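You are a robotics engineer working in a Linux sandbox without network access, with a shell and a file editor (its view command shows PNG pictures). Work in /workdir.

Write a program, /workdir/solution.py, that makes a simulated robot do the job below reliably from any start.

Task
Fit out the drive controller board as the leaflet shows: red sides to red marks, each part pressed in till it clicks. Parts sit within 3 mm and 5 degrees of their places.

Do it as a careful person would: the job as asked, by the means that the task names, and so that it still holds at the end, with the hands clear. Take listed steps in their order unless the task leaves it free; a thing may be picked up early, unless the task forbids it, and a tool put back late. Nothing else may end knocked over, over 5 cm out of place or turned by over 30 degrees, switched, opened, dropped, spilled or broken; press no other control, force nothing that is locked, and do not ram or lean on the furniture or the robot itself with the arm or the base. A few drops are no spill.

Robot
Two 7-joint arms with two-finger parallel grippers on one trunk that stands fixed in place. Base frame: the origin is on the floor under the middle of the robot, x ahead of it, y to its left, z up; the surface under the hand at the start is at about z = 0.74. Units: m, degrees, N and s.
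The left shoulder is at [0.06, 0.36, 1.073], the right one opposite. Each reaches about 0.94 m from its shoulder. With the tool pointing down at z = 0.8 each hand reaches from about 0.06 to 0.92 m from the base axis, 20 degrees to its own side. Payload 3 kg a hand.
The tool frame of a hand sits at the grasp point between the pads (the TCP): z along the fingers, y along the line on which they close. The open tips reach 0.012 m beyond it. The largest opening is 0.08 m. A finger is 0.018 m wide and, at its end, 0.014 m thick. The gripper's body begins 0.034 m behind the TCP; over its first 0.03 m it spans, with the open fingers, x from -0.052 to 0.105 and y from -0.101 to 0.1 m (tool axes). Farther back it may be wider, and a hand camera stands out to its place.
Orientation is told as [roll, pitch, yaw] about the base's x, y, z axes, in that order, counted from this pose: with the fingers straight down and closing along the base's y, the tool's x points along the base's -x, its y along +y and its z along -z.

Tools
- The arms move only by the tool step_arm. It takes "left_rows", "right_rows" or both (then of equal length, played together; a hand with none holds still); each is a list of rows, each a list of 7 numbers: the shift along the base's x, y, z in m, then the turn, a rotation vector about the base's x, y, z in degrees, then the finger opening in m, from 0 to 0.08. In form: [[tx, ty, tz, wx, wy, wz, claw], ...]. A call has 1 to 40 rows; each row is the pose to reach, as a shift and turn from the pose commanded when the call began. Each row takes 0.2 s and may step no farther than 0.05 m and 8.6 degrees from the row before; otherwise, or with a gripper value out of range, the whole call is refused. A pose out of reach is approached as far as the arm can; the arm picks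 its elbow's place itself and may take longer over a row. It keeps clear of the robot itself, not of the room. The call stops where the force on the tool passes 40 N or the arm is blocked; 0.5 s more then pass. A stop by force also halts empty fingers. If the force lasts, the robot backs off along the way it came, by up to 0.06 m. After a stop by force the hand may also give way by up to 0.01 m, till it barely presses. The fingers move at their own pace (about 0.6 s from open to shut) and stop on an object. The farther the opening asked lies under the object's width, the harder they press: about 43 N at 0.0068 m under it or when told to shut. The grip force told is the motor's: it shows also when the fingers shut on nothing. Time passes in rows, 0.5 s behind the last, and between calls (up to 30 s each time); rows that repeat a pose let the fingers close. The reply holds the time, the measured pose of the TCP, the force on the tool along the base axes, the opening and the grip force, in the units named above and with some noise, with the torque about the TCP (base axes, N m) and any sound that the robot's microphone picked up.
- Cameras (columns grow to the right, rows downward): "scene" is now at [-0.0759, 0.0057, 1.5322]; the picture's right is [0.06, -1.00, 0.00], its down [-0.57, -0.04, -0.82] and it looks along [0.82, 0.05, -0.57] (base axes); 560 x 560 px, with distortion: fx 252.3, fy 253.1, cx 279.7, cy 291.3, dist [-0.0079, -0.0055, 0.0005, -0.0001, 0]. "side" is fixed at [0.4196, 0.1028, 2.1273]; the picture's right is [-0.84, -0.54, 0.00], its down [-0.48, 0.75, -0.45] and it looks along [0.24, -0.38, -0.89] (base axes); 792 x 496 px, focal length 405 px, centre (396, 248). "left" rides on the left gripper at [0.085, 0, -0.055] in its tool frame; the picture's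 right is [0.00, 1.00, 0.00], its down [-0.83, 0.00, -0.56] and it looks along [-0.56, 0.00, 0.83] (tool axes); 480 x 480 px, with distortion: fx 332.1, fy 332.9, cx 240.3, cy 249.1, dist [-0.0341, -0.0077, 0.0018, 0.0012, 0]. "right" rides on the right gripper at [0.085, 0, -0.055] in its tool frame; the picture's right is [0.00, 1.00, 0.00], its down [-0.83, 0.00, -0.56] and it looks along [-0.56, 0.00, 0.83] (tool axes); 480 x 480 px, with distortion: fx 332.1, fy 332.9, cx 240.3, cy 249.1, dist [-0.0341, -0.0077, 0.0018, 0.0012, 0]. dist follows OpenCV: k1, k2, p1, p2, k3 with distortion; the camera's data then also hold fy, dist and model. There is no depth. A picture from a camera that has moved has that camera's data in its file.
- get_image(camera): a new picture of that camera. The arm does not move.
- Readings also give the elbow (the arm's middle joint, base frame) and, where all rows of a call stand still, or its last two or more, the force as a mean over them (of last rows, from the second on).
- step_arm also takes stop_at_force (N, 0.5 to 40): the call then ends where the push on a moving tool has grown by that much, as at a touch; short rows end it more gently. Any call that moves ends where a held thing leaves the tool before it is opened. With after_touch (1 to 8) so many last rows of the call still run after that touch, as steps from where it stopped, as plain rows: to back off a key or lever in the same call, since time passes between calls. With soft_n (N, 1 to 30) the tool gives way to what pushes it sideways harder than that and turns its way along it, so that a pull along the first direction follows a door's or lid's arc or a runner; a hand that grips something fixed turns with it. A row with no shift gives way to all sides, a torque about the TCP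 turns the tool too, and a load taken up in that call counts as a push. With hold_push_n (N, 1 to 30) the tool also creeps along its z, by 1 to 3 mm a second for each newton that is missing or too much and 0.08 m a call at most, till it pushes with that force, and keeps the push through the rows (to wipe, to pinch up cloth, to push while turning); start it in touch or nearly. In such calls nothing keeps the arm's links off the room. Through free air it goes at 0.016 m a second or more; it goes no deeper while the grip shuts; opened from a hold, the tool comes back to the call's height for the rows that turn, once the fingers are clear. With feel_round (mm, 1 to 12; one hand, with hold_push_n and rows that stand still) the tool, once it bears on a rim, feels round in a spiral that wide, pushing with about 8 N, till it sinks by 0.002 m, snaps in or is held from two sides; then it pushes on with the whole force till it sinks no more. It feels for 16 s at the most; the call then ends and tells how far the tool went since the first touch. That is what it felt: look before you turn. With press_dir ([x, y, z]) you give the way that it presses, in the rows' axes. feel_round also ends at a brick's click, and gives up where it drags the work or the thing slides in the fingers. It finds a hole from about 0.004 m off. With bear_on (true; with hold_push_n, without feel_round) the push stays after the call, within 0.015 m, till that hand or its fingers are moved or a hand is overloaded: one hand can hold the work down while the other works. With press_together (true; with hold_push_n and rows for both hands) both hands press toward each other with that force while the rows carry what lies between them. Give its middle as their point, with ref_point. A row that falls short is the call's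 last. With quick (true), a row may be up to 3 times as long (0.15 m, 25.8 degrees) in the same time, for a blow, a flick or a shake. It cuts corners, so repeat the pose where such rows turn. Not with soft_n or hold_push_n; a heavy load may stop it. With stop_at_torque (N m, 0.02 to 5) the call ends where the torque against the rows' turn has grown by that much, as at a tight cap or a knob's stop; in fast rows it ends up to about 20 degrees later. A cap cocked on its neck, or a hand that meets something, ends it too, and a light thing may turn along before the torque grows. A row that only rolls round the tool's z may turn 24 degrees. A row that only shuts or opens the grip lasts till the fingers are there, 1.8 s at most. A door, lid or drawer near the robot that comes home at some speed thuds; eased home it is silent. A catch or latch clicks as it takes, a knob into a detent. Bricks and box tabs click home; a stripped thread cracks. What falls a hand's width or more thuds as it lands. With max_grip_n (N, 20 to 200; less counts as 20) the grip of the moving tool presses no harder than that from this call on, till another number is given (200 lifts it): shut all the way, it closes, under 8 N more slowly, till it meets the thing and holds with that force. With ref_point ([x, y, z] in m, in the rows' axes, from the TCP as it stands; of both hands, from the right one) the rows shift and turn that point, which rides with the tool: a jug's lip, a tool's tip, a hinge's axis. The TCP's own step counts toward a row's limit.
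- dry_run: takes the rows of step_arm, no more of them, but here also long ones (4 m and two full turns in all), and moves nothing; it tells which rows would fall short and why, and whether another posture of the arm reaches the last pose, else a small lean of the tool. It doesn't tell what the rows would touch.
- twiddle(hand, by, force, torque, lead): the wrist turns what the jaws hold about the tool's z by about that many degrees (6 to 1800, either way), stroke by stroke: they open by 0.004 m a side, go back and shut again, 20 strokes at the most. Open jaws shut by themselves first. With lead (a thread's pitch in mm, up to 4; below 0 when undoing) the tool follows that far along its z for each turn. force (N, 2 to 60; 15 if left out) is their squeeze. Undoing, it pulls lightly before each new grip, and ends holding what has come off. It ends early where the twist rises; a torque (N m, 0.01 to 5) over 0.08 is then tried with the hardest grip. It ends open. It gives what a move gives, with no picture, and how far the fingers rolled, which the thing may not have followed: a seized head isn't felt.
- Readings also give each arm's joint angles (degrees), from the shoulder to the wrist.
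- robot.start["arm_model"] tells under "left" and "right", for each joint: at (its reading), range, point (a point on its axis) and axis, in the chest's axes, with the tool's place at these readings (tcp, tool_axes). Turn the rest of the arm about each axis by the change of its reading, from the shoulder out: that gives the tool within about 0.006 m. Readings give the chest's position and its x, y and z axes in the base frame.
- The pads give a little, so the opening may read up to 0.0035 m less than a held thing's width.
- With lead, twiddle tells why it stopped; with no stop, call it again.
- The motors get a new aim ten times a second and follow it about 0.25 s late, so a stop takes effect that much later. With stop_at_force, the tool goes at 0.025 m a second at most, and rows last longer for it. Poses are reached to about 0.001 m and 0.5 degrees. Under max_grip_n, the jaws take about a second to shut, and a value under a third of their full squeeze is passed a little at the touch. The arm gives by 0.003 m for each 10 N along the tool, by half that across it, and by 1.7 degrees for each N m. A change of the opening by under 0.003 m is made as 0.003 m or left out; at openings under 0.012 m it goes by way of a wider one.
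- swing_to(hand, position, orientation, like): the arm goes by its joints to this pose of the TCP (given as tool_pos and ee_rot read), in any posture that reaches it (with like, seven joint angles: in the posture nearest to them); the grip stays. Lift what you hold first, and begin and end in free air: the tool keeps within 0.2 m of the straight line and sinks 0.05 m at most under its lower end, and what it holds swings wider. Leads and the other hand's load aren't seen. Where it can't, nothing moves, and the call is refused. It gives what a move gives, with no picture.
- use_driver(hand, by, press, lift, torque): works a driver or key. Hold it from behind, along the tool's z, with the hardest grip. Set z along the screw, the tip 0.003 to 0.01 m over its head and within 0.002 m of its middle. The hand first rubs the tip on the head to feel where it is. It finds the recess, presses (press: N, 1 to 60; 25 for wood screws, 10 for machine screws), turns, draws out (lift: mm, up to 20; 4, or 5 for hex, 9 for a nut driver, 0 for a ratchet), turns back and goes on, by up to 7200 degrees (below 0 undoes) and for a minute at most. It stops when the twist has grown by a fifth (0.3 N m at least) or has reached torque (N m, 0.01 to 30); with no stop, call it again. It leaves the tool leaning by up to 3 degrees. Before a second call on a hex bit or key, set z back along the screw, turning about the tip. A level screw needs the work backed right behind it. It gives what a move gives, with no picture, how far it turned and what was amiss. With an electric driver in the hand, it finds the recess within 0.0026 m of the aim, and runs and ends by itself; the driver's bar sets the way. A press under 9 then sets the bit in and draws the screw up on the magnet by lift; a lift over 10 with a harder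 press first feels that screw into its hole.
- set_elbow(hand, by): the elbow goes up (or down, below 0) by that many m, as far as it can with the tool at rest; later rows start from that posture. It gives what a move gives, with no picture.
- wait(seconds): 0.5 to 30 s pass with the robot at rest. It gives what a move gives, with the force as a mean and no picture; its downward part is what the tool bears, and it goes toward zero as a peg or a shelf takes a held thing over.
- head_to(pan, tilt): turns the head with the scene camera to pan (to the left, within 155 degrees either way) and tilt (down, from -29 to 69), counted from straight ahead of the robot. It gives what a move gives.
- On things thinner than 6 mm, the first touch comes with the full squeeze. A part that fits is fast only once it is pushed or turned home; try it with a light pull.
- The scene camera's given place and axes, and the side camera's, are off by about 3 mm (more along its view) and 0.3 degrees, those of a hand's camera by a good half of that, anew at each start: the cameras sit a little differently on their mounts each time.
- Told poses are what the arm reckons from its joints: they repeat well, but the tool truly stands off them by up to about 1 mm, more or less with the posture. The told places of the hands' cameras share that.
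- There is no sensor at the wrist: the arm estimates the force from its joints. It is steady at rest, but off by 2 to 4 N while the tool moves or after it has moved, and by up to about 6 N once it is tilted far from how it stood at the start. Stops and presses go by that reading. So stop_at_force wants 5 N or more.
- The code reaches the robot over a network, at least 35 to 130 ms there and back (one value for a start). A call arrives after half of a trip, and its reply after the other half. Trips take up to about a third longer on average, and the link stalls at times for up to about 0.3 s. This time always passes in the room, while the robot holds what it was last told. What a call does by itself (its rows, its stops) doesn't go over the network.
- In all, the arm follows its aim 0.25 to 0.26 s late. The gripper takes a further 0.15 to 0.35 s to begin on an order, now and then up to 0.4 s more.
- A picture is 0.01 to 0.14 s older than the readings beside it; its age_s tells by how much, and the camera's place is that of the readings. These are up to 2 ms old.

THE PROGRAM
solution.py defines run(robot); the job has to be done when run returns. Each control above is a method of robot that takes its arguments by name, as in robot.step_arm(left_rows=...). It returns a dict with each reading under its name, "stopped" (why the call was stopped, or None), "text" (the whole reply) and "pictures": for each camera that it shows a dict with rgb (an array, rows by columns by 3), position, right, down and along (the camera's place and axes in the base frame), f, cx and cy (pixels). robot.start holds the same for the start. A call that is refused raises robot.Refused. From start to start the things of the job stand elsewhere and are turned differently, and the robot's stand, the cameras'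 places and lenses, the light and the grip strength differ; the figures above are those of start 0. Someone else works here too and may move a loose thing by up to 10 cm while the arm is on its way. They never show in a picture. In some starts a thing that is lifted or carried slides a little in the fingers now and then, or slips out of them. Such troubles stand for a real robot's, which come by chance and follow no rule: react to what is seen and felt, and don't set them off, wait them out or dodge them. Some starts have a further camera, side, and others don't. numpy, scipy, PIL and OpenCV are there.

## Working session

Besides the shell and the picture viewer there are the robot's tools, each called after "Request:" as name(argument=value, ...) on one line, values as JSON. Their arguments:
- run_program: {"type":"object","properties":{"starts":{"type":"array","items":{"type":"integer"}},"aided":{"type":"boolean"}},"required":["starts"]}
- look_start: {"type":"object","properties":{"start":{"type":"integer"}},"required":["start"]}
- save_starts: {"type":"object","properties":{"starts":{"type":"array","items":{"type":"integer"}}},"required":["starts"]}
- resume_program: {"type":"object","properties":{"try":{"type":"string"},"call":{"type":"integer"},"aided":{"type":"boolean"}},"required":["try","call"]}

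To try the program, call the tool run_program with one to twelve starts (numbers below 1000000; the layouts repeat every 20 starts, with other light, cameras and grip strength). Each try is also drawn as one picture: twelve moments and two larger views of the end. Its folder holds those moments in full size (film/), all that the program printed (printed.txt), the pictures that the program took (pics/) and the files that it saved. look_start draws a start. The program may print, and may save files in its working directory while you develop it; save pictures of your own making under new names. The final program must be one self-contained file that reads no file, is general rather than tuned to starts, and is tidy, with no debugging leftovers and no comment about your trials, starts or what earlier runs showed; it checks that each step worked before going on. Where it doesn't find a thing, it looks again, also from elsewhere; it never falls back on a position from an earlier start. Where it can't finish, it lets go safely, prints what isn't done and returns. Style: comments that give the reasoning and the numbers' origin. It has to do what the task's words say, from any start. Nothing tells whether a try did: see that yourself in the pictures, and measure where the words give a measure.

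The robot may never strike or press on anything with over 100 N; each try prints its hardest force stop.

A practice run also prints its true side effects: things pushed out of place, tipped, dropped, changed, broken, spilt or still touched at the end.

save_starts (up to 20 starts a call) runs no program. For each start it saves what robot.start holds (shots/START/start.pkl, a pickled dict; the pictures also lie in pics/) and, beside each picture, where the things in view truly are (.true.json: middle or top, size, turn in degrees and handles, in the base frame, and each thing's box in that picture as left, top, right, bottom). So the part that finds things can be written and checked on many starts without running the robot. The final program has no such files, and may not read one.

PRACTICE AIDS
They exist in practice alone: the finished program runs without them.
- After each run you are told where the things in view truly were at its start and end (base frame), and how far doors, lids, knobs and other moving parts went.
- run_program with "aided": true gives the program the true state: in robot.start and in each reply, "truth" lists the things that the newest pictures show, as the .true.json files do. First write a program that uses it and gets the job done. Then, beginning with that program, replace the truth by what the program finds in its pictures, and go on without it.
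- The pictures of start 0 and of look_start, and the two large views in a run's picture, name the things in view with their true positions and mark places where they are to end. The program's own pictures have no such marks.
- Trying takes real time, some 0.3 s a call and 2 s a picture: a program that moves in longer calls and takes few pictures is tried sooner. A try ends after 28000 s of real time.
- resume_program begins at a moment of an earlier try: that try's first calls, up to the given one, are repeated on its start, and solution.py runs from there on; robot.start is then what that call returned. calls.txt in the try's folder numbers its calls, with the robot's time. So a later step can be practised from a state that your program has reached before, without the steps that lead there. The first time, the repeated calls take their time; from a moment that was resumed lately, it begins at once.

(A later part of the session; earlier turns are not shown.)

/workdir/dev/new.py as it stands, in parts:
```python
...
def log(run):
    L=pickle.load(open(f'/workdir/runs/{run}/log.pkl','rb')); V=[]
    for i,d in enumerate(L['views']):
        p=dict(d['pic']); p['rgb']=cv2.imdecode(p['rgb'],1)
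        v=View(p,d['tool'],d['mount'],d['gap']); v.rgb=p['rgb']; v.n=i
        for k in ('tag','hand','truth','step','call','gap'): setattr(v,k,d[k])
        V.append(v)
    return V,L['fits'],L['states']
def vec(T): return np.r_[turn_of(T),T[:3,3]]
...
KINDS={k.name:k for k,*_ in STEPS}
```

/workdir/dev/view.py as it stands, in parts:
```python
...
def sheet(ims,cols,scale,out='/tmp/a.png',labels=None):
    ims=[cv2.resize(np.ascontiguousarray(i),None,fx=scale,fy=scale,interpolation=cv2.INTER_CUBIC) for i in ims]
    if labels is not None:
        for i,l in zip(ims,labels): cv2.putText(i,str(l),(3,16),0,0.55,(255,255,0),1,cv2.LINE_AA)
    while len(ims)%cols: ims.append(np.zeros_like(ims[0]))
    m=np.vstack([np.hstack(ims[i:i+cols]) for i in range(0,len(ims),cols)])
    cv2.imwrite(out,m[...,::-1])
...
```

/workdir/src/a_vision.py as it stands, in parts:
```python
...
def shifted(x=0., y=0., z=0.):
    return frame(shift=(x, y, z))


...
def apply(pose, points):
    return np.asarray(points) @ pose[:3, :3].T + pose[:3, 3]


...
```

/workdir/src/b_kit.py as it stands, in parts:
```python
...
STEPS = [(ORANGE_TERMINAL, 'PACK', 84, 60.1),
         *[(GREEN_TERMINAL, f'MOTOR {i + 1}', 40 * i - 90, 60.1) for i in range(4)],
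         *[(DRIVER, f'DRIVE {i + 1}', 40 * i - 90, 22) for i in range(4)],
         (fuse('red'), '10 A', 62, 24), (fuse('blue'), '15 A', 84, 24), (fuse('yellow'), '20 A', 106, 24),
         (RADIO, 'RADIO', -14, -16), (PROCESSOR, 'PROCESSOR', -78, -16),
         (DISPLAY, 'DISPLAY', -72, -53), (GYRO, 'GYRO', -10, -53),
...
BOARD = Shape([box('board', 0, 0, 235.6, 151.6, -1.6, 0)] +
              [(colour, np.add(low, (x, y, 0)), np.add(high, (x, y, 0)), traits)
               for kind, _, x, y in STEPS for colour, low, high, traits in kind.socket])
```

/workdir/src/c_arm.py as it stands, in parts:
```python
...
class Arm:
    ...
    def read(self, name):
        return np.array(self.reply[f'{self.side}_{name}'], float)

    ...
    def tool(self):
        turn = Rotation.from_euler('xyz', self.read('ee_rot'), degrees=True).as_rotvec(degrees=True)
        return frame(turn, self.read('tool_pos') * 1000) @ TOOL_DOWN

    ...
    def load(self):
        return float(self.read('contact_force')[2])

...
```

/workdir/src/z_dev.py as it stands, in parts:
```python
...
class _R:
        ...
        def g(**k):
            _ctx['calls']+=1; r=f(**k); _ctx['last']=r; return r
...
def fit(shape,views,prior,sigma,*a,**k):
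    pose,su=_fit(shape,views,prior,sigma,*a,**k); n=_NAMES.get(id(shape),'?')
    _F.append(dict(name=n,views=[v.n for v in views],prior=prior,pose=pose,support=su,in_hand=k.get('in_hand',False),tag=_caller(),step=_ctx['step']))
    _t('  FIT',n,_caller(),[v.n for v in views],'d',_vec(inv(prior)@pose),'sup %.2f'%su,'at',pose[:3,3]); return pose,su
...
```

View /tmp/a.png

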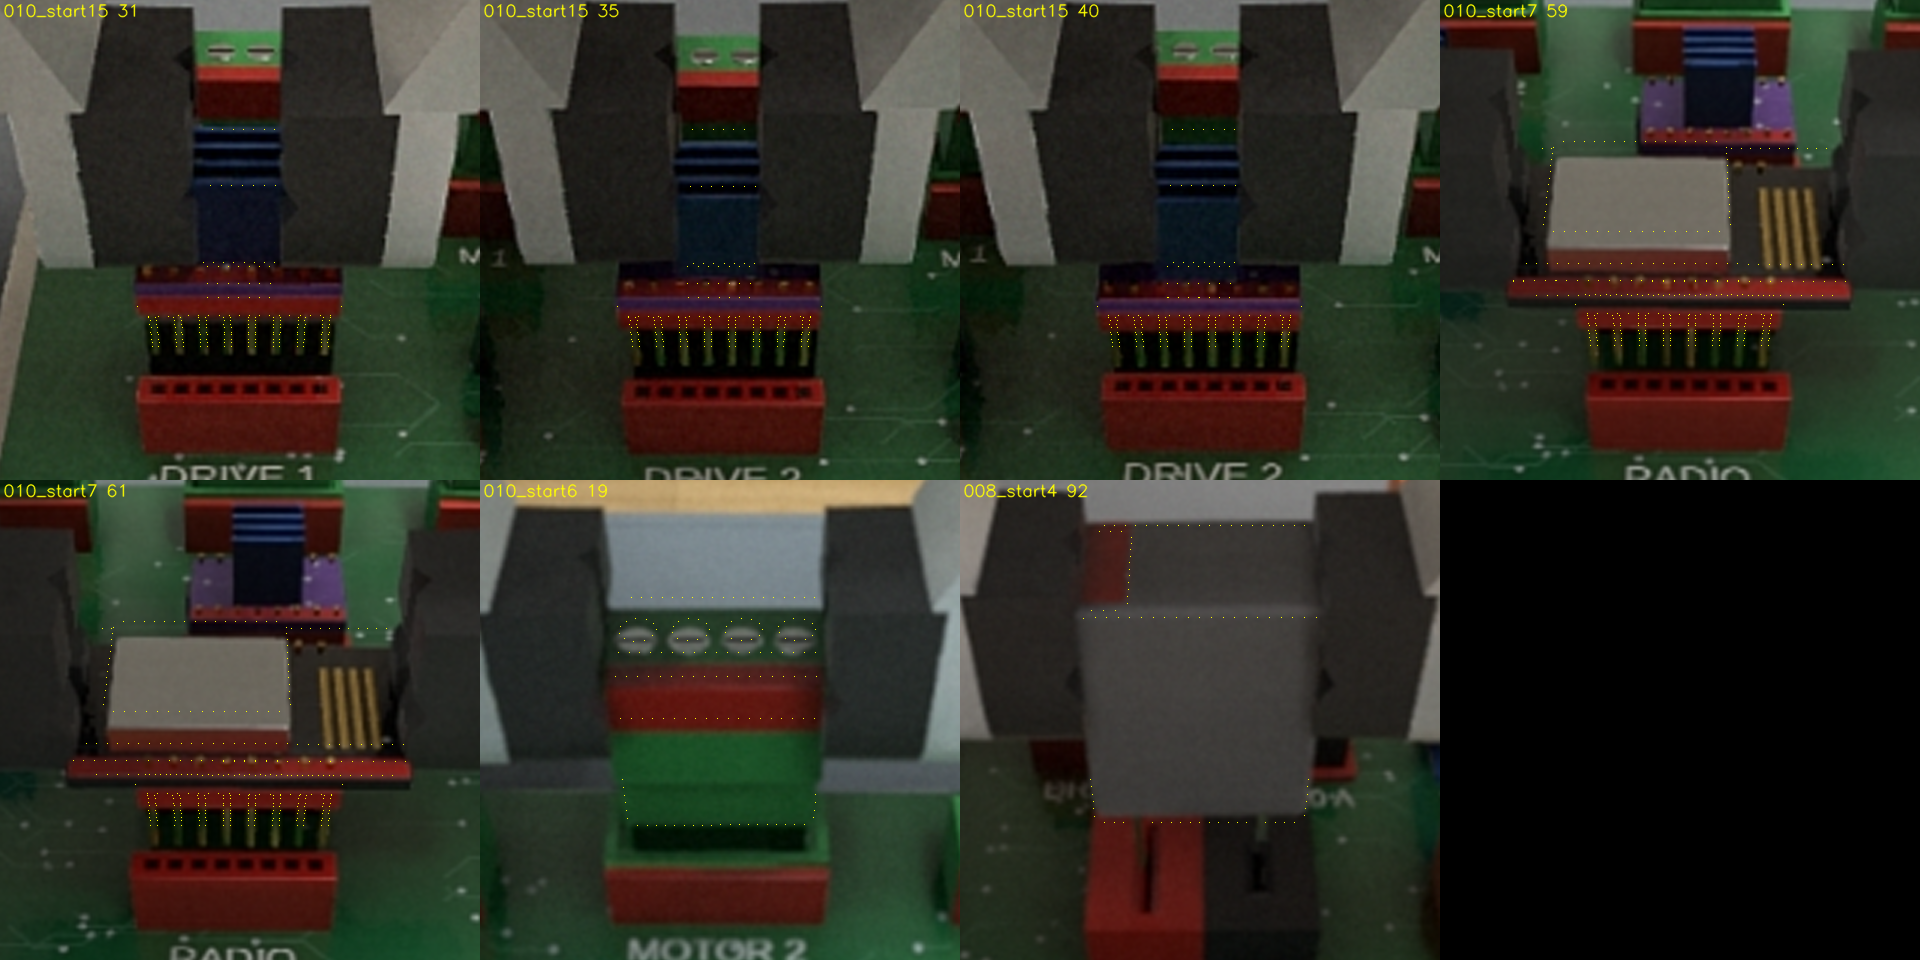

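```bash
cd /workdir && cat > /tmp/s.py <<'E'
exec(open('/workdir/dev/new.py').read())
import os
for run in sorted(os.listdir('runs')):
    if run<'007': continue
    V,F,S=log(run); res=[]
    for f in F:
        if f['in_hand']:
            n=f['views'][0]; v=V[n]; k=KINDS[f['name']]
            if not v.truth or V[n-1].tag.startswith('measure'): continue
            b=[g for g in F if g['name']=='BOARD' and g['views']==[n]][0]['pose']
            w=v.tool@f['prior']
            t=min(v.truth,key=lambda t:norm(np.array(t.get('centre',[9,9,9]))*1000-apply(w,k.shape.middle)))
            e=np.array(t['centre'])*1000-apply(w,k.shape.middle)
            out=[]
            for z in np.arange(-4,2.1,1):
                p,s=fit(k.shape,[v],f['prior'],(2,.5,.5,.5,.3,3),start=f['prior']@shifted(z=z),reach=3,others=[(BOARD,b)],ground='board',in_hand=True)
                out.append((s,p))
            s,p=max(out,key=lambda o:o[0]); d=vec(inv(f['prior'])@p)
            res.append((f['step'],n,e,t['tilt'],d,s,f['support'],v.gap))
    if not res: continue
    med=np.median([r[2] for r in res],0)
    print(run,'med',med)
    for r in res:
        if abs(r[4][5])>.6 or np.abs(r[2]-med).max()>1.1 or r[3]>1: print('   ',r[0],r[1],'true-est',r[2]-med,'tilt',r[3],'fit',r[4],'%.2f was %.2f'%(r[5],r[6]),'gap %.1f'%r[7])
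E
python /tmp/s.py
```

```text
007_start16 med [-0.04  0.12 -0.14]
    PACK 10 true-est [-0.53  0.13  0.71] tilt 2 fit [ 0.15 -0.01  0.   -0.06 -0.01 -0.82] 0.41 was 0.39 gap 15.2
    MOTOR 1 16 true-est [-1.25 -0.12 -0.17] tilt 2 fit [ 0.86 -0.03  0.01 -0.05 -0.02 -0.68] 0.56 was 0.50 gap 20.3
    MOTOR 2 20 true-est [-1.2  -0.46 -0.29] tilt 1 fit [ 0.84 -0.03  0.01 -0.07 -0.02 -0.94] 0.56 was 0.59 gap 20.3
    MOTOR 4 30 true-est [-0.41  0.58  0.04] tilt 2 fit [ 0.89 -0.04  0.01 -0.08 -0.01 -0.14] 0.48 was 0.44 gap 20.3
    10 A 52 true-est [0.1  0.04 0.59] tilt 2 fit [-0.02 -0.    0.   -0.    0.    0.28] 0.15 was 0.25 gap 4.3
    PROCESSOR 74 true-est [-0.95 -1.16  0.57] tilt 0 fit [-0.37  0.02  0.08  0.59 -0.14  0.04] 0.93 was 0.93 gap 44.5
    DISPLAY 78 true-est [ 37.06   6.68 -10.63] tilt 0 fit [ 0.22  0.01 -0.02 -0.13  0.01  0.06] 0.89 was 0.88 gap 38.6
    GYRO 82 true-est [ 37.66   3.88 -10.98] tilt 1 fit [ 0.07 -0.04  0.01 -0.13 -0.03  0.07] 0.95 was 0.95 gap 20.7
    SPEED 95 true-est [ 38.78   5.58 -14.65] tilt 1 fit [ 0.11 -0.03 -0.   -0.14  0.01  0.24] 0.71 was 0.70 gap 19.1
008_start1 med [ 0.47 -0.04  0.18]
    MOTOR 1 15 true-est [ 0.23  0.15 -0.48] tilt 2 fit [ 0.37  0.01 -0.01 -0.04 -0.01  0.27] 0.56 was 0.56 gap 20.4
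    DRIVE 3 40 true-est [-1.22 -0.53  1.14] tilt 1 fit [ 0.05 -0.06  0.06  0.07 -0.01  0.31] 0.96 was 0.96 gap 7.9
    DRIVE 4 44 true-est [-1.51  0.    0.07] tilt 1 fit [ 0.01 -0.04  0.03  0.03 -0.02  0.04] 0.95 was 0.96 gap 7.9
    10 A 48 true-est [-1.21 -0.79  0.9 ] tilt 1 fit [ 0.   -0.   -0.   -0.02  0.    0.09] 0.25 was 0.25 gap 4.1
    DISPLAY 68 true-est [ 35.41   9.18 -10.56] tilt 1 fit [ 0.37  0.03 -0.03 -0.09  0.02  0.11] 0.87 was 0.87 gap 38.6
    GYRO 72 true-est [ 36.2    4.93 -10.53] tilt 1 fit [ 0.06  0.06 -0.04  0.02 -0.03  0.04] 0.94 was 0.93 gap 21.1
    RELAY 1 76 true-est [ 36.86  15.55 -20.57] tilt 1 fit [-0.27 -0.   -0.    0.03  0.   -0.1 ] 0.56 was 0.56 gap 22.1
    SPEED 84 true-est [ 36.63   7.37 -14.79] tilt 0 fit [ 0.35  0.   -0.    0.04  0.    0.18] 0.68 was 0.66 gap 19.0
008_start2 med [ 0.22  0.5  -0.63]
    MOTOR 2 19 true-est [0.   0.01 0.53] tilt 2 fit [ 0.43 -0.03  0.01 -0.05 -0.01  0.49] 0.52 was 0.41 gap 20.3
    MOTOR 4 27 true-est [ 0.17 -0.78 -0.09] tilt 1 fit [ 0.5  -0.02  0.   -0.04 -0.01  0.65] 0.54 was 0.25 gap 20.3
    10 A 47 true-est [1.14 0.04 0.33] tilt 2 fit [ 0.03 -0.01 -0.01 -0.09 -0.   -0.15] 0.25 was 0.20 gap 4.2
    GYRO 81 true-est [ 37.16   4.51 -10.58] tilt 1 fit [-0.    0.09 -0.09 -0.09 -0.01  0.29] 0.95 was 0.94 gap 20.6
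    RELAY 1 85 true-est [ 37.82  13.49 -21.04] tilt 0 fit [ 0.02 -0.02 -0.02 -0.06 -0.02 -0.08] 0.53 was 0.51 gap 22.2
    SPEED 93 true-est [ 36.04   5.78 -14.25] tilt 0 fit [ 0.2  -0.01 -0.   -0.02  0.01  0.16] 0.65 was 0.64 gap 19.0
008_start3 med [ 0.07  0.11 -0.88]
    PACK 10 true-est [-0.19 -0.27 -0.76] tilt 1 fit [ 0.15  0.02 -0.01  0.03 -0.02 -1.44] 0.68 was 0.26 gap 15.4
    MOTOR 3 36 true-est [ 0.37  0.02 -2.04] tilt 2 fit [ 0.75 -0.03  0.01 -0.06 -0.03 -2.37] 0.54 was 0.01 gap 20.0
    DRIVE 4 61 true-est [-1.12 -0.83  0.63] tilt 1 fit [-0.03 -0.01 -0.01 -0.09 -0.    0.12] 0.95 was 0.96 gap 8.1
    15 A 69 true-est [-0.37 -0.03  0.87] tilt 2 fit [ 0.11 -0.    0.   -0.   -0.    0.38] 0.35 was 0.20 gap 4.1
    DISPLAY 85 true-est [37.68  5.89 -9.05] tilt 1 fit [ 0.35  0.07 -0.08 -0.14  0.    0.13] 0.76 was 0.77 gap 39.1
    GYRO 89 true-est [ 37.88   3.62 -10.16] tilt 0 fit [-0.1   0.03 -0.03 -0.02 -0.01  0.15] 0.94 was 0.94 gap 21.2
    RELAY 1 93 true-est [ 38.95  13.16 -19.89] tilt 1 fit [-0.3  -0.04  0.01 -0.04  0.01  0.32] 0.58 was 0.54 gap 22.3
    SPEED 107 true-est [ 36.93   5.91 -13.9 ] tilt 1 fit [ 0.34  0.01  0.   -0.   -0.01  0.08] 0.69 was 0.64 gap 19.1
008_start4 med [ 0.44 -0.09 -0.22]
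    MOTOR 2 19 true-est [-1.84 -0.74  0.31] tilt 1 fit [ 0.41 -0.05  0.01 -0.11 -0.01  0.07] 0.60 was 0.61 gap 20.3
    MOTOR 3 23 true-est [-1.19  0.31  0.45] tilt 2 fit [ 0.64 -0.02 -0.   -0.09 -0.01  0.33] 0.54 was 0.52 gap 20.3
    10 A 57 true-est [0.87 0.39 0.61] tilt 1 fit [-0.08 -0.    0.   -0.    0.01  0.64] 0.15 was 0.10 gap 4.1
    15 A 65 true-est [ 0.86 -0.51  0.4 ] tilt 2 fit [ 0.13  0.    0.    0.   -0.01 -0.43] 0.35 was 0.20 gap 4.1
    DISPLAY 84 true-est [ 36.04   6.8  -10.41] tilt 0 fit [ 0.27  0.15 -0.17 -0.24  0.    0.13] 0.87 was 0.87 gap 38.6
    GYRO 88 true-est [35.33  4.13 -9.81] tilt 1 fit [-0.08 -0.03 -0.01 -0.18 -0.01  0.13] 0.89 was 0.91 gap 20.6
    RELAY 1 92 true-est [1.07 0.1  0.28] tilt 1 fit [ 0.11 -0.11  0.01 -0.15  0.02  0.99] 0.45 was 0.22 gap 22.0
    RELAY 2 97 true-est [ 39.35   6.38 -20.13] tilt 0 fit [ 0.14 -0.1  -0.   -0.17 -0.02  0.16] 0.48 was 0.48 gap 22.0
    SPEED 101 true-est [ 36.29   6.17 -14.17] tilt 0 fit [ 0.25 -0.05 -0.   -0.2   0.01  0.44] 0.63 was 0.61 gap 18.8
010_start10 med [ 0.09  0.12 -0.48]
    MOTOR 1 17 true-est [ 0.97 -0.12  0.3 ] tilt 2 fit [ 0.5   0.02 -0.    0.06 -0.01  1.1 ] 0.56 was 0.34 gap 20.4
    10 A 49 true-est [-0.41 -0.12  0.57] tilt 0 fit [ 0.28  0.    0.    0.01 -0.01 -1.43] 0.30 was 0.25 gap 4.2
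    15 A 53 true-est [-1.19 -0.56  0.91] tilt 1 fit [ 0.05  0.01  0.01  0.04 -0.   -0.35] 0.25 was 0.25 gap 4.2
    20 A 57 true-est [-0.27  0.4   0.46] tilt 0 fit [ 0.19  0.    0.    0.   -0.   -0.67] 0.40 was 0.25 gap 4.2
010_start11 med [ 0.06  0.52 -0.38]
    PACK 10 true-est [ 0.46 -0.7   0.91] tilt 2 fit [ 0.14 -0.03  0.   -0.12  0.    0.64] 0.60 was 0.48 gap 15.4
    MOTOR 2 19 true-est [-0.39  0.07  0.3 ] tilt 2 fit [ 0.65 -0.02  0.   -0.06 -0.01  0.36] 0.56 was 0.53 gap 20.3
    MOTOR 3 23 true-est [ 0.16 -0.39  0.38] tilt 2 fit [ 0.7  -0.02  0.   -0.07 -0.01  0.29] 0.56 was 0.50 gap 20.3
    MOTOR 4 27 true-est [-0.52  0.23  0.07] tilt 2 fit [ 0.7  -0.02  0.   -0.05 -0.01  0.48] 0.54 was 0.38 gap 20.3
    15 A 51 true-est [0.   0.08 0.4 ] tilt 2 fit [ 0.11 -0.   -0.   -0.02 -0.    0.13] 0.30 was 0.25 gap 4.3
    20 A 55 true-est [-0.09  0.01 -0.16] tilt 2 fit [ 0.02  0.   -0.    0.   -0.   -0.09] 0.15 was 0.15 gap 4.1
    DISPLAY 67 true-est [ 40.86   4.83 -10.79] tilt 0 fit [ 0.28  0.12 -0.13 -0.17  0.01  0.21] 0.87 was 0.86 gap 39.1
    GYRO 71 true-est [36.41  3.81 -9.4 ] tilt 0 fit [-0.23  0.08 -0.11 -0.32 -0.    0.18] 0.97 was 0.97 gap 21.2
    SPEED 83 true-est [ 36.48   5.69 -12.89] tilt 1 fit [ 0.06 -0.05 -0.   -0.24  0.01  0.26] 0.64 was 0.64 gap 19.1
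010_start12 med [ 0.79 -0.34 -0.47]
    PACK 10 true-est [-1.63  0.73  0.21] tilt 1 fit [ 0.4  -0.05  0.01 -0.14  0.    0.57] 0.68 was 0.50 gap 15.2
    MOTOR 4 30 true-est [ 0.61 -0.19 -0.59] tilt 2 fit [ 0.44 -0.02  0.   -0.08 -0.01 -0.22] 0.51 was 0.53 gap 20.0
010_start13 med [ 0.49 -0.26 -0.25]
010_start14 med [-0.4   0.62 -0.2 ]
    MOTOR 2 19 true-est [ 1.47  0.61 -0.01] tilt 2 fit [ 0.17  0.03 -0.01  0.06 -0.    0.44] 0.50 was 0.47 gap 20.1
    DRIVE 4 43 true-est [ 0.03 -0.23  1.18] tilt 0 fit [-0.13  0.01 -0.01 -0.06 -0.    0.06] 0.67 was 0.64 gap 8.0
    10 A 47 true-est [-1.41 -0.33  0.38] tilt 1 fit [ 0.04  0.    0.    0.01 -0.   -0.26] 0.35 was 0.25 gap 4.2
    20 A 55 true-est [-1.24 -0.74 -0.31] tilt 1 fit [ 0.07  0.    0.01  0.03 -0.   -0.5 ] 0.25 was 0.10 gap 4.2
    DISPLAY 68 true-est [32.94  8.85 -9.18] tilt 4 fit [-0.19 -0.08  0.07  0.02  0.01  0.02] 0.65 was 0.65 gap 38.8
    GYRO 73 true-est [36.74  5.8  -8.78] tilt 1 fit [ 0.72 -0.    0.    0.01 -0.02  0.6 ] 0.96 was 0.89 gap 20.5
    SPEED 85 true-est [ 35.95   7.68 -13.64] tilt 1 fit [ 0.45 -0.01 -0.   -0.01  0.    0.22] 0.64 was 0.64 gap 19.0
010_start15 med [0.39 0.42 0.47]
    MOTOR 1 15 true-est [-0.15 -0.08  0.65] tilt 1 fit [ 0.53  0.01 -0.01 -0.02 -0.01  0.71] 0.54 was 0.46 gap 20.4
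    MOTOR 2 19 true-est [0.31 0.77 0.  ] tilt 2 fit [ 0.65 -0.02  0.   -0.06 -0.01  0.52] 0.54 was 0.47 gap 20.4
    MOTOR 3 23 true-est [-0.01  0.2   0.14] tilt 2 fit [ 0.75 -0.01 -0.   -0.05 -0.01  0.54] 0.55 was 0.41 gap 20.4
    DRIVE 2 35 true-est [-0.03  0.   -2.12] tilt 0 fit [ 0.32  0.01 -0.02 -0.1  -0.04 -1.43] 0.96 was 0.44 gap 7.8
010_start17 med [-0.07  0.05 -0.6 ]
    PACK 10 true-est [-0.14 -0.8  -0.38] tilt 2 fit [ 0.09 -0.    0.   -0.02 -0.   -0.07] 0.61 was 0.55 gap 15.2
    MOTOR 3 24 true-est [1.36 0.29 0.  ] tilt 1 fit [ 0.67 -0.   -0.   -0.02 -0.01  0.27] 0.60 was 0.50 gap 20.3
010_start6 med [ 0.13  0.74 -0.64]
    MOTOR 1 15 true-est [ 0.61 -0.05  0.69] tilt 1 fit [ 0.39 -0.   -0.   -0.02 -0.01  0.95] 0.53 was 0.29 gap 20.4
    MOTOR 2 19 true-est [-0.63 -0.25 -0.27] tilt 1 fit [ 0.6  -0.02  0.   -0.05 -0.03 -1.22] 0.51 was 0.19 gap 20.4
    MOTOR 3 23 true-est [ 0.82 -0.12  0.44] tilt 1 fit [ 0.59  0.   -0.01 -0.04 -0.01  0.87] 0.53 was 0.29 gap 20.4
    15 A 51 true-est [-1.57  0.01  1.19] tilt 1 fit [ 0.17  0.    0.    0.01 -0.01 -0.44] 0.40 was 0.20 gap 4.3
    20 A 55 true-est [-1.26 -0.01  0.79] tilt 2 fit [ 0.02  0.   -0.    0.   -0.   -0.16] 0.15 was 0.15 gap 4.3
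    GYRO 74 true-est [ 38.28   3.33 -10.02] tilt 0 fit [ 0.16 -0.02  0.03  0.08 -0.01  0.21] 0.91 was 0.92 gap 20.7
    RELAY 1 78 true-est [ 38.17  13.43 -21.09] tilt 0 fit [-0.27  0.03  0.02  0.1   0.01 -0.04] 0.59 was 0.59 gap 22.3
    SPEED 86 true-est [ 36.89   5.92 -13.79] tilt 0 fit [ 0.57  0.02  0.    0.08 -0.    0.21] 0.59 was 0.58 gap 19.0
010_start7 med [0.58 0.29 0.12]
    MOTOR 2 19 true-est [-0.57  0.15 -0.21] tilt 2 fit [ 0.51 -0.01 -0.01 -0.07 -0.01  0.29] 0.55 was 0.54 gap 20.2
    RADIO 59 true-est [ 0.    0.37 -1.89] tilt 0 fit [ 0.38  0.08 -0.11 -0.14  0.01 -1.87] 0.94 was 0.27 gap 32.7
    DISPLAY 72 true-est [ 36.     6.3  -10.19] tilt 0 fit [ 0.11 -0.19  0.13 -0.13  0.01  0.33] 0.88 was 0.86 gap 38.6
    GYRO 76 true-est [ 35.87   4.39 -10.77] tilt 1 fit [-0.04 -0.    0.01  0.02 -0.01  0.09] 0.95 was 0.94 gap 20.7
    RELAY 1 80 true-est [ 37.14  13.83 -20.98] tilt 1 fit [-0.06  0.01 -0.03 -0.02 -0.02  0.16] 0.51 was 0.48 gap 22.3
    SPEED 88 true-est [ 36.57 -40.16 -15.04] tilt 0 fit [ 0.26  0.01 -0.    0.01  0.01  0.25] 0.59 was 0.59 gap 18.9
010_start8 med [ 0.61  0.4  -0.67]
    PACK 10 true-est [-0.57 -0.84 -0.59] tilt 2 fit [ 0.09 -0.01 -0.   -0.08 -0.    0.41] 0.58 was 0.48 gap 15.2
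    MOTOR 1 15 true-est [ 0.76  0.33 -0.17] tilt 2 fit [ 0.45 -0.   -0.   -0.02 -0.02 -0.53] 0.53 was 0.54 gap 20.4
    MOTOR 2 22 true-est [ 0.77  0.03 -0.29] tilt 2 fit [ 0.37 -0.03  0.01 -0.04 -0.01 -0.3 ] 0.50 was 0.54 gap 20.4
    MOTOR 3 26 true-est [1.14 0.54 0.64] tilt 2 fit [ 0.27 -0.01  0.   -0.   -0.01 -0.21] 0.46 was 0.50 gap 20.0
    MOTOR 4 33 true-est [ 0.71  0.13 -0.71] tilt 2 fit [ 0.96 -0.01  0.   -0.04 -0.01 -0.53] 0.64 was 0.39 gap 20.4
    10 A 53 true-est [-1.44 -0.8   1.  ] tilt 1 fit [-0.06 -0.    0.   -0.    0.01  0.61] 0.15 was 0.15 gap 4.2
    15 A 57 true-est [-1.57 -1.   -0.02] tilt 0 fit [ 0.12  0.    0.    0.   -0.   -0.09] 0.45 was 0.45 gap 4.2
    20 A 61 true-est [-1.39 -1.02  0.18] tilt 0 fit [ 0.02 -0.   -0.   -0.   -0.   -0.07] 0.25 was 0.25 gap 4.2
    RADIO 65 true-est [ 1.32 -0.25  0.35] tilt 1 fit [-0.08 -0.11  0.1   0.03  0.03  0.26] 0.85 was 0.84 gap 32.8
    DISPLAY 74 true-est [ 36.57   6.37 -10.38] tilt 0 fit [0.12 0.01 0.01 0.09 0.01 0.21] 0.65 was 0.67 gap 38.8
    GYRO 78 true-est [38.08  3.02 -9.74] tilt 0 fit [ 0.27  0.08 -0.08 -0.14 -0.02  1.26] 0.95 was 0.85 gap 20.6
    SPEED 90 true-est [ 36.83   5.19 -14.54] tilt 0 fit [ 0.29 -0.02 -0.   -0.08  0.01  0.21] 0.65 was 0.65 gap 19.0
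```

```bash
cd /workdir && cat > /tmp/s.py <<'E'
exec(open('/workdir/dev/new.py').read())
import re
ims=[];lab=[]
for run in ('010_start9','010_start12','010_start13','010_start15','010_start17'):
    V,F,S=log(run)
    dropped=[];s=None
    for l in open(f'runs/{run}/trace.txt'):
        if l.startswith('====='): s=l[6:].split(' #')[0]
        if '!DROP' in l: dropped.append(s)
    for name in dropped:
        vs=[v for v in V if v.step==name and v.tag.startswith('look_at') and 'survey' not in v.tag and 'inspect' not in v.tag]
        v=vs[0]; ims.append(v.rgb[::-1,::-1][130:320,145:335]); lab.append('%s %s %d'%(run[9:],name,v.n))
print(len(ims))
sheet(ims,10,1.05,labels=lab)
E
python /tmp/s.py
```

```text
60
```

View /tmp/a.png

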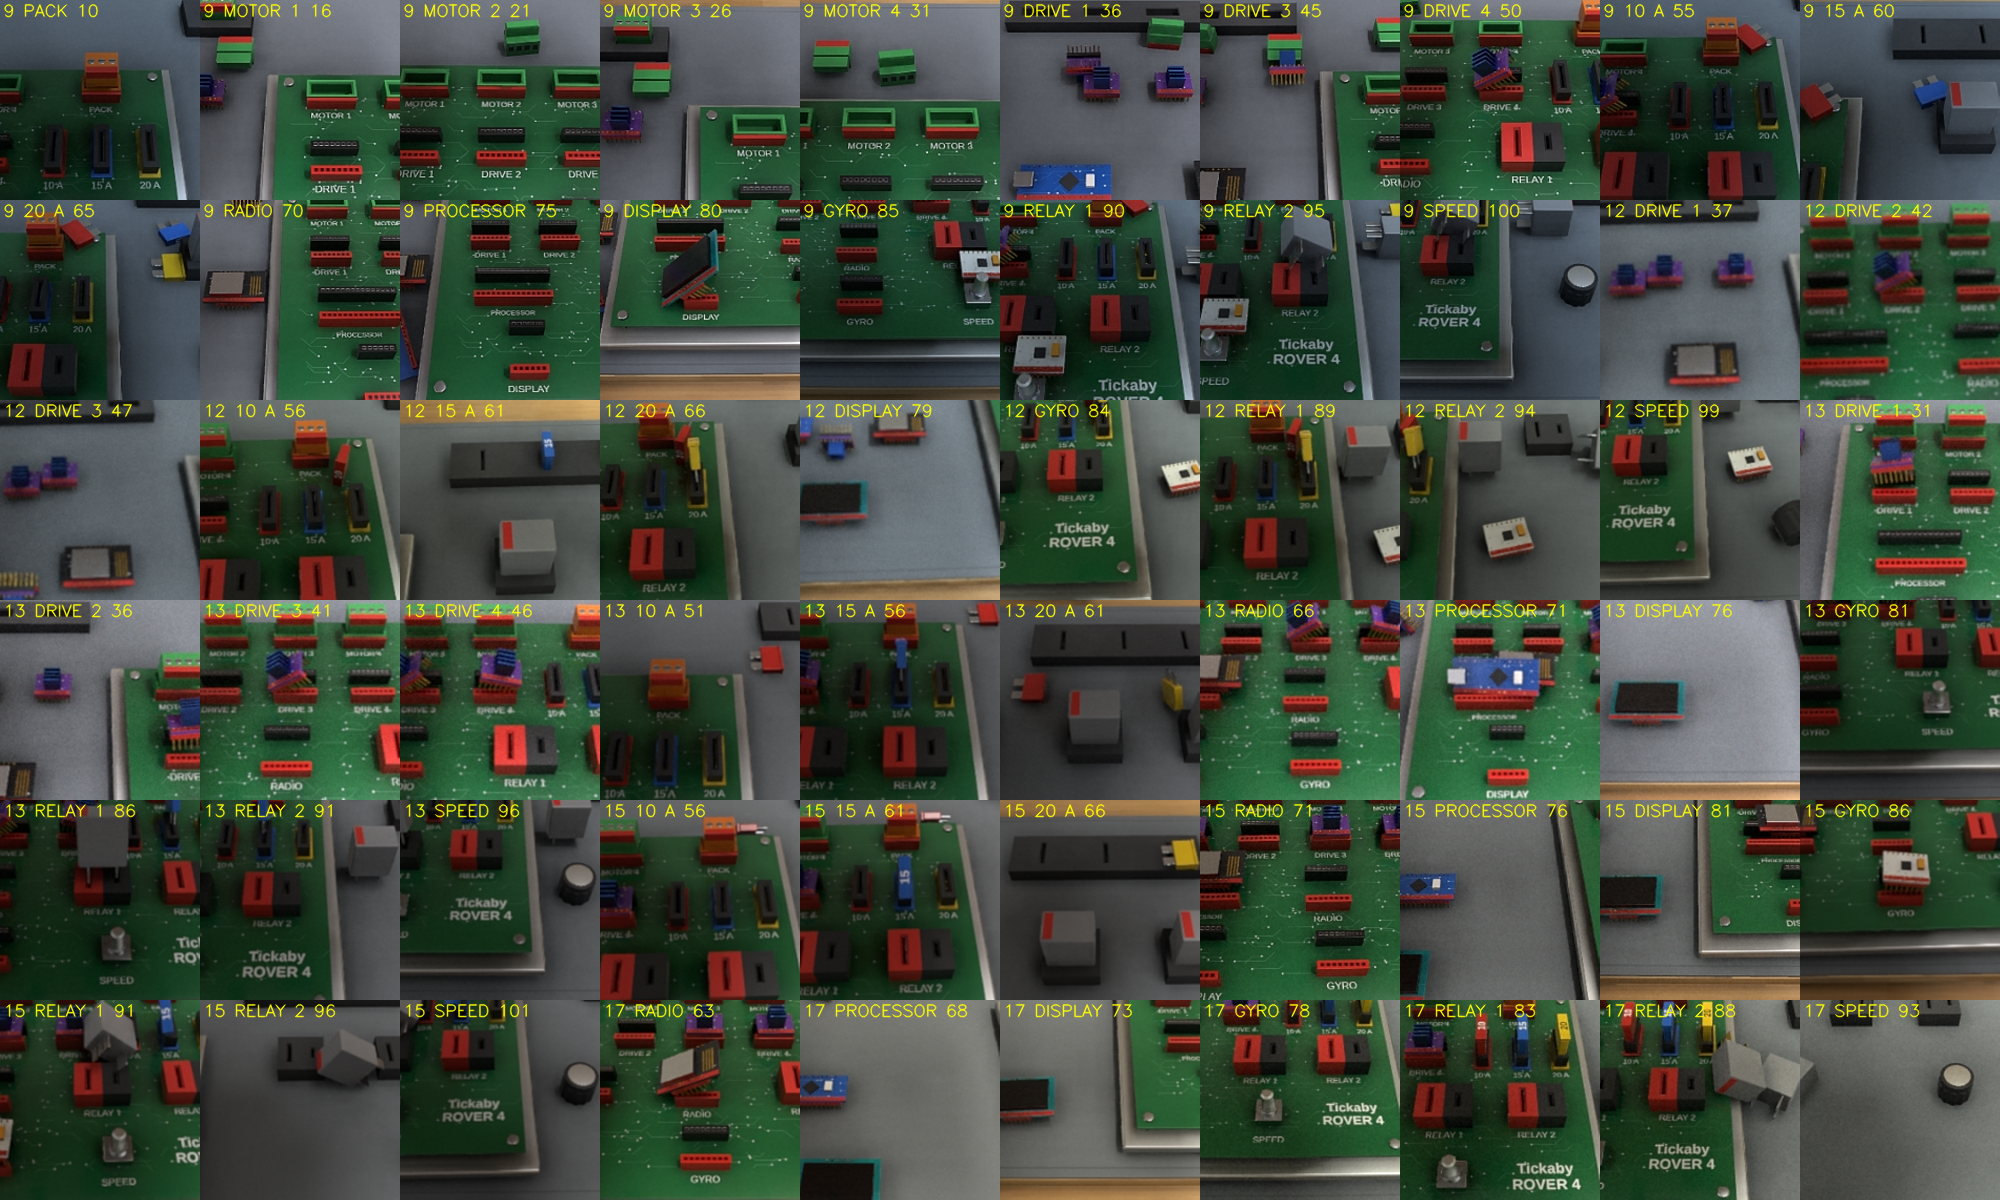

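```bash
cd /workdir && cat > dev/drops.py <<'E'
exec(open('/workdir/dev/new.py').read())
import re,os
def drops(runs=('010_start5','010_start9','010_start12','010_start13','010_start15','010_start17')):
    for run in runs:
        V,F,S=log(run); s=None
        for l in open(f'/workdir/runs/{run}/trace.txt'):
            if l.startswith('====='): s,c=l[6:].split(' #'); c=int(c)
            if '!DROP' in l:
                at=np.array([float(x) for x in l.split('[')[1].split(']')[0].split()])
                vs=[v for v in V if v.step==s and v.tag.startswith('look_at') and 'survey' not in v.tag and 'inspect' not in v.tag][-3:]
                step=[x for x in STEPS if x[1]==s][0]; key=step[0].name.split()
                T={}
                for v in vs:
                    for t in v.truth:
                        if all(w in t['name'] for w in key) and 'centre' in t and 'foam' not in t['name']: T[tuple(t['centre'])]=t
                yield dict(run=run,step=step,at=at,views=vs,state=S[c],truth=list(T.values()))
if __name__=='__main__':
    D=list(drops())
    for i,d in enumerate(D):
        print(i,d['run'][9:],d['step'][1],d['at'][:2].round(),[(list(np.round(np.array(t['centre'])*1000).astype(int).tolist()),t['tilt']) for t in sorted(d['truth'],key=lambda t:norm(np.array(t['centre'][:2])*1000-d['at'][:2]))[:1]])
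E
python dev/drops.py | awk '{printf "%s | ", $0} NR%2==0{print ""}'; python - <<'E'
import pickle
s=pickle.load(open('/workdir/shots/0/start.pkl','rb'))
m=s['arm_model']['right']
print(m if not isinstance(m,dict) else {k:v for k,v in m.items()})
E
grep -h -A3 "dry" runs/009_start0/trace.txt runs/009_start0/printed.txt | head -20 | cut -c1-400
```

```text
0 5 PACK [ 752. -140.] [([763, -208, 759], 90)] | 1 5 MOTOR 1 [752.  35.] [([795, 87, 762], 90)] | 
2 5 MOTOR 2 [775.  55.] [([796, 84, 762], 90)] | 3 5 MOTOR 3 [791.  37.] [([796, 84, 762], 90)] | 
4 5 MOTOR 4 [809. 165.] [([821, 208, 770], 0)] | 5 5 DRIVE 1 [736.  66.] [([761, 102, 761], 0)] | 
6 5 DRIVE 2 [735.  76.] [([761, 102, 761], 0)] | 7 5 DRIVE 3 [753. 176.] [([762, 146, 761], 0)] | 
8 5 DRIVE 4 [753. 100.] [([761, 102, 761], 0)] | 9 5 10 A [ 715. -116.] [([676, -118, 777], 180)] | 
10 5 15 A [ 715. -138.] [([721, -139, 785], 40)] | 11 5 20 A [ 752. -204.] [([780, -250, 753], 87)] | 
12 5 RADIO [680. -18.] [([686, 24, 774], 0)] | 13 5 PROCESSOR [697. 167.] [([702, 206, 758], 0)] | 
14 5 DISPLAY [640.  56.] [] | 15 5 GYRO [ 666. -152.] [] | 
16 5 RELAY 1 [676. -99.] [([688, -100, 790], 49)] | 17 5 RELAY 2 [ 725. -237.] [([747, -264, 766], 57)] | 
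18 5 SPEED [ 638. -105.] [] | 19 9 PACK [ 753. -138.] [([754, -139, 780], 0)] | 
20 9 MOTOR 1 [758.  50.] [([791, 90, 757], 90)] | 21 9 MOTOR 2 [750.  -5.] [([797, -18, 761], 180)] | 
22 9 MOTOR 3 [779.  62.] [([791, 90, 757], 90)] | 23 9 MOTOR 4 [775. -21.] [([797, -18, 761], 180)] | 
24 9 DRIVE 1 [751. 187.] [([762, 187, 761], 0)] | 25 9 DRIVE 3 [755.  80.] [([776, 88, 762], 48)] | 
26 9 DRIVE 4 [713. -85.] [([714, -80, 785], 37)] | 27 9 10 A [ 728. -128.] [([766, -159, 770], 87)] | 
28 9 15 A [ 773. -200.] [([784, -219, 753], 87)] | 29 9 20 A [ 724. -170.] [([752, -212, 753], 87)] | 
30 9 RADIO [690.  51.] [([698, 89, 758], 0)] | 31 9 PROCESSOR [676.  29.] [([652, 86, 757], 177)] | 
32 9 DISPLAY [638.  17.] [] | 33 9 GYRO [644. -65.] [] | 
34 9 RELAY 1 [ 698. -135.] [([720, -202, 762], 90)] | 35 9 RELAY 2 [ 676. -145.] [([720, -202, 762], 90)] | 
36 9 SPEED [ 656. -173.] [] | 37 12 DRIVE 1 [739. 131.] [([760, 111, 761], 0)] | 
38 12 DRIVE 2 [715.   1.] [([715, 6, 785], 37)] | 39 12 DRIVE 3 [740. 129.] [([759, 153, 761], 0)] | 
40 12 10 A [ 737. -125.] [([747, -149, 777], 89)] | 41 12 15 A [ 803. -215.] [([832, -244, 763], 0)] | 
42 12 20 A [ 723. -155.] [([727, -155, 785], 38)] | 43 12 DISPLAY [639. 130.] [] | 
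44 12 GYRO [ 673. -151.] [] | 45 12 RELAY 1 [ 716. -150.] [([738, -187, 768], 0)] | 
46 12 RELAY 2 [ 714. -196.] [([738, -187, 768], 0)] | 47 12 SPEED [ 663. -171.] [] | 
48 13 DRIVE 1 [714.  34.] [([720, 36, 788], 30)] | 49 13 DRIVE 2 [751.  79.] [([762, 103, 761], 0)] | 
50 13 DRIVE 3 [713. -45.] [([714, -40, 785], 38)] | 51 13 DRIVE 4 [713. -85.] [([714, -88, 786], 16)] | 
52 13 10 A [ 758. -155.] [([791, -196, 753], 87)] | 53 13 15 A [ 716. -139.] [([722, -139, 785], 40)] | 
54 13 20 A [ 780. -238.] [([783, -277, 764], 145)] | 55 13 RADIO [677. -35.] [([685, 9, 774], 0)] | 
56 13 PROCESSOR [678.  23.] [([679, 23, 780], 46)] | 57 13 DISPLAY [642. 138.] [] | 
58 13 GYRO [651. -87.] [] | 59 13 RELAY 1 [677. -98.] [([683, -99, 794], 23)] | 
60 13 RELAY 2 [ 684. -159.] [([706, -199, 768], 0)] | 61 13 SPEED [ 653. -158.] [] | 
62 15 10 A [ 729. -127.] [([778, -157, 760], 88)] | 63 15 15 A [ 717. -136.] [([711, -136, 785], 40)] | 
64 15 20 A [ 791. -251.] [([820, -296, 762], 87)] | 65 15 RADIO [677. -23.] [([684, 21, 774], 0)] | 
66 15 PROCESSOR [688. 113.] [([695, 158, 758], 0)] | 67 15 DISPLAY [639.  72.] [] | 
68 15 GYRO [638. -45.] [] | 69 15 RELAY 1 [676. -97.] [([696, -102, 785], 96)] | 
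70 15 RELAY 2 [ 725. -235.] [([696, -102, 785], 96)] | 71 15 SPEED [ 652. -160.] [] | 
72 17 RADIO [676. -41.] [([677, -39, 783], 29)] | 73 17 PROCESSOR [693. 136.] [([699, 188, 758], 0)] | 
74 17 DISPLAY [641.  82.] [] | 75 17 GYRO [ 659. -122.] [] | 
76 17 RELAY 1 [ 694. -128.] [([689, -201, 759], 90)] | 77 17 RELAY 2 [ 683. -157.] [([693, -178, 774], 91)] | 
78 17 SPEED [ 680. -268.] [([688, -300, 759], 0)] | {'at': [9.75, -4.77, 5.19, 133.73, 0.52, 50.95, 14.54], 'range': [[-164.0, 164.0], [-99.0, 99.0], [-164.0, 164.0], [6.0, 174.0], [-164.0, 164.0], [-33.0, 179.0], [-209.0, 119.0]], 'point': [[0.06, -0.36, 0.0], [0.06, -0.36, 0.0], [0.0341, -0.3645, 0.3149], [0.1135, -0.3432, 0.3217], [0.4525, -0.2543, 0.1443], [0.4525, -0.2543, 0.1443], [0.5378, -0.2321, 0.0374]], 'axis': [[0.0, 0.0, 1.0], [-0.1693, 0.9856, 0.0], [-0.082, -0.0141, 0.9965], [-0.2575, 0.9663, -0.0075], [0.7524, 0.1956, -0.629], [-0.2519, 0.9677, -0.0004], [0.0014, -0.0001, -1.0]], 'slides': [False, False, False, False, False, False, False], 'tcp': [0.5379, -0.2321, -0.0626], 'tool_axes': [[-1.0, -0.0008, -0.0014], [-0.0008, 1.0, -0.0001], [0.0014, -0.0001, -1.0]]}
```

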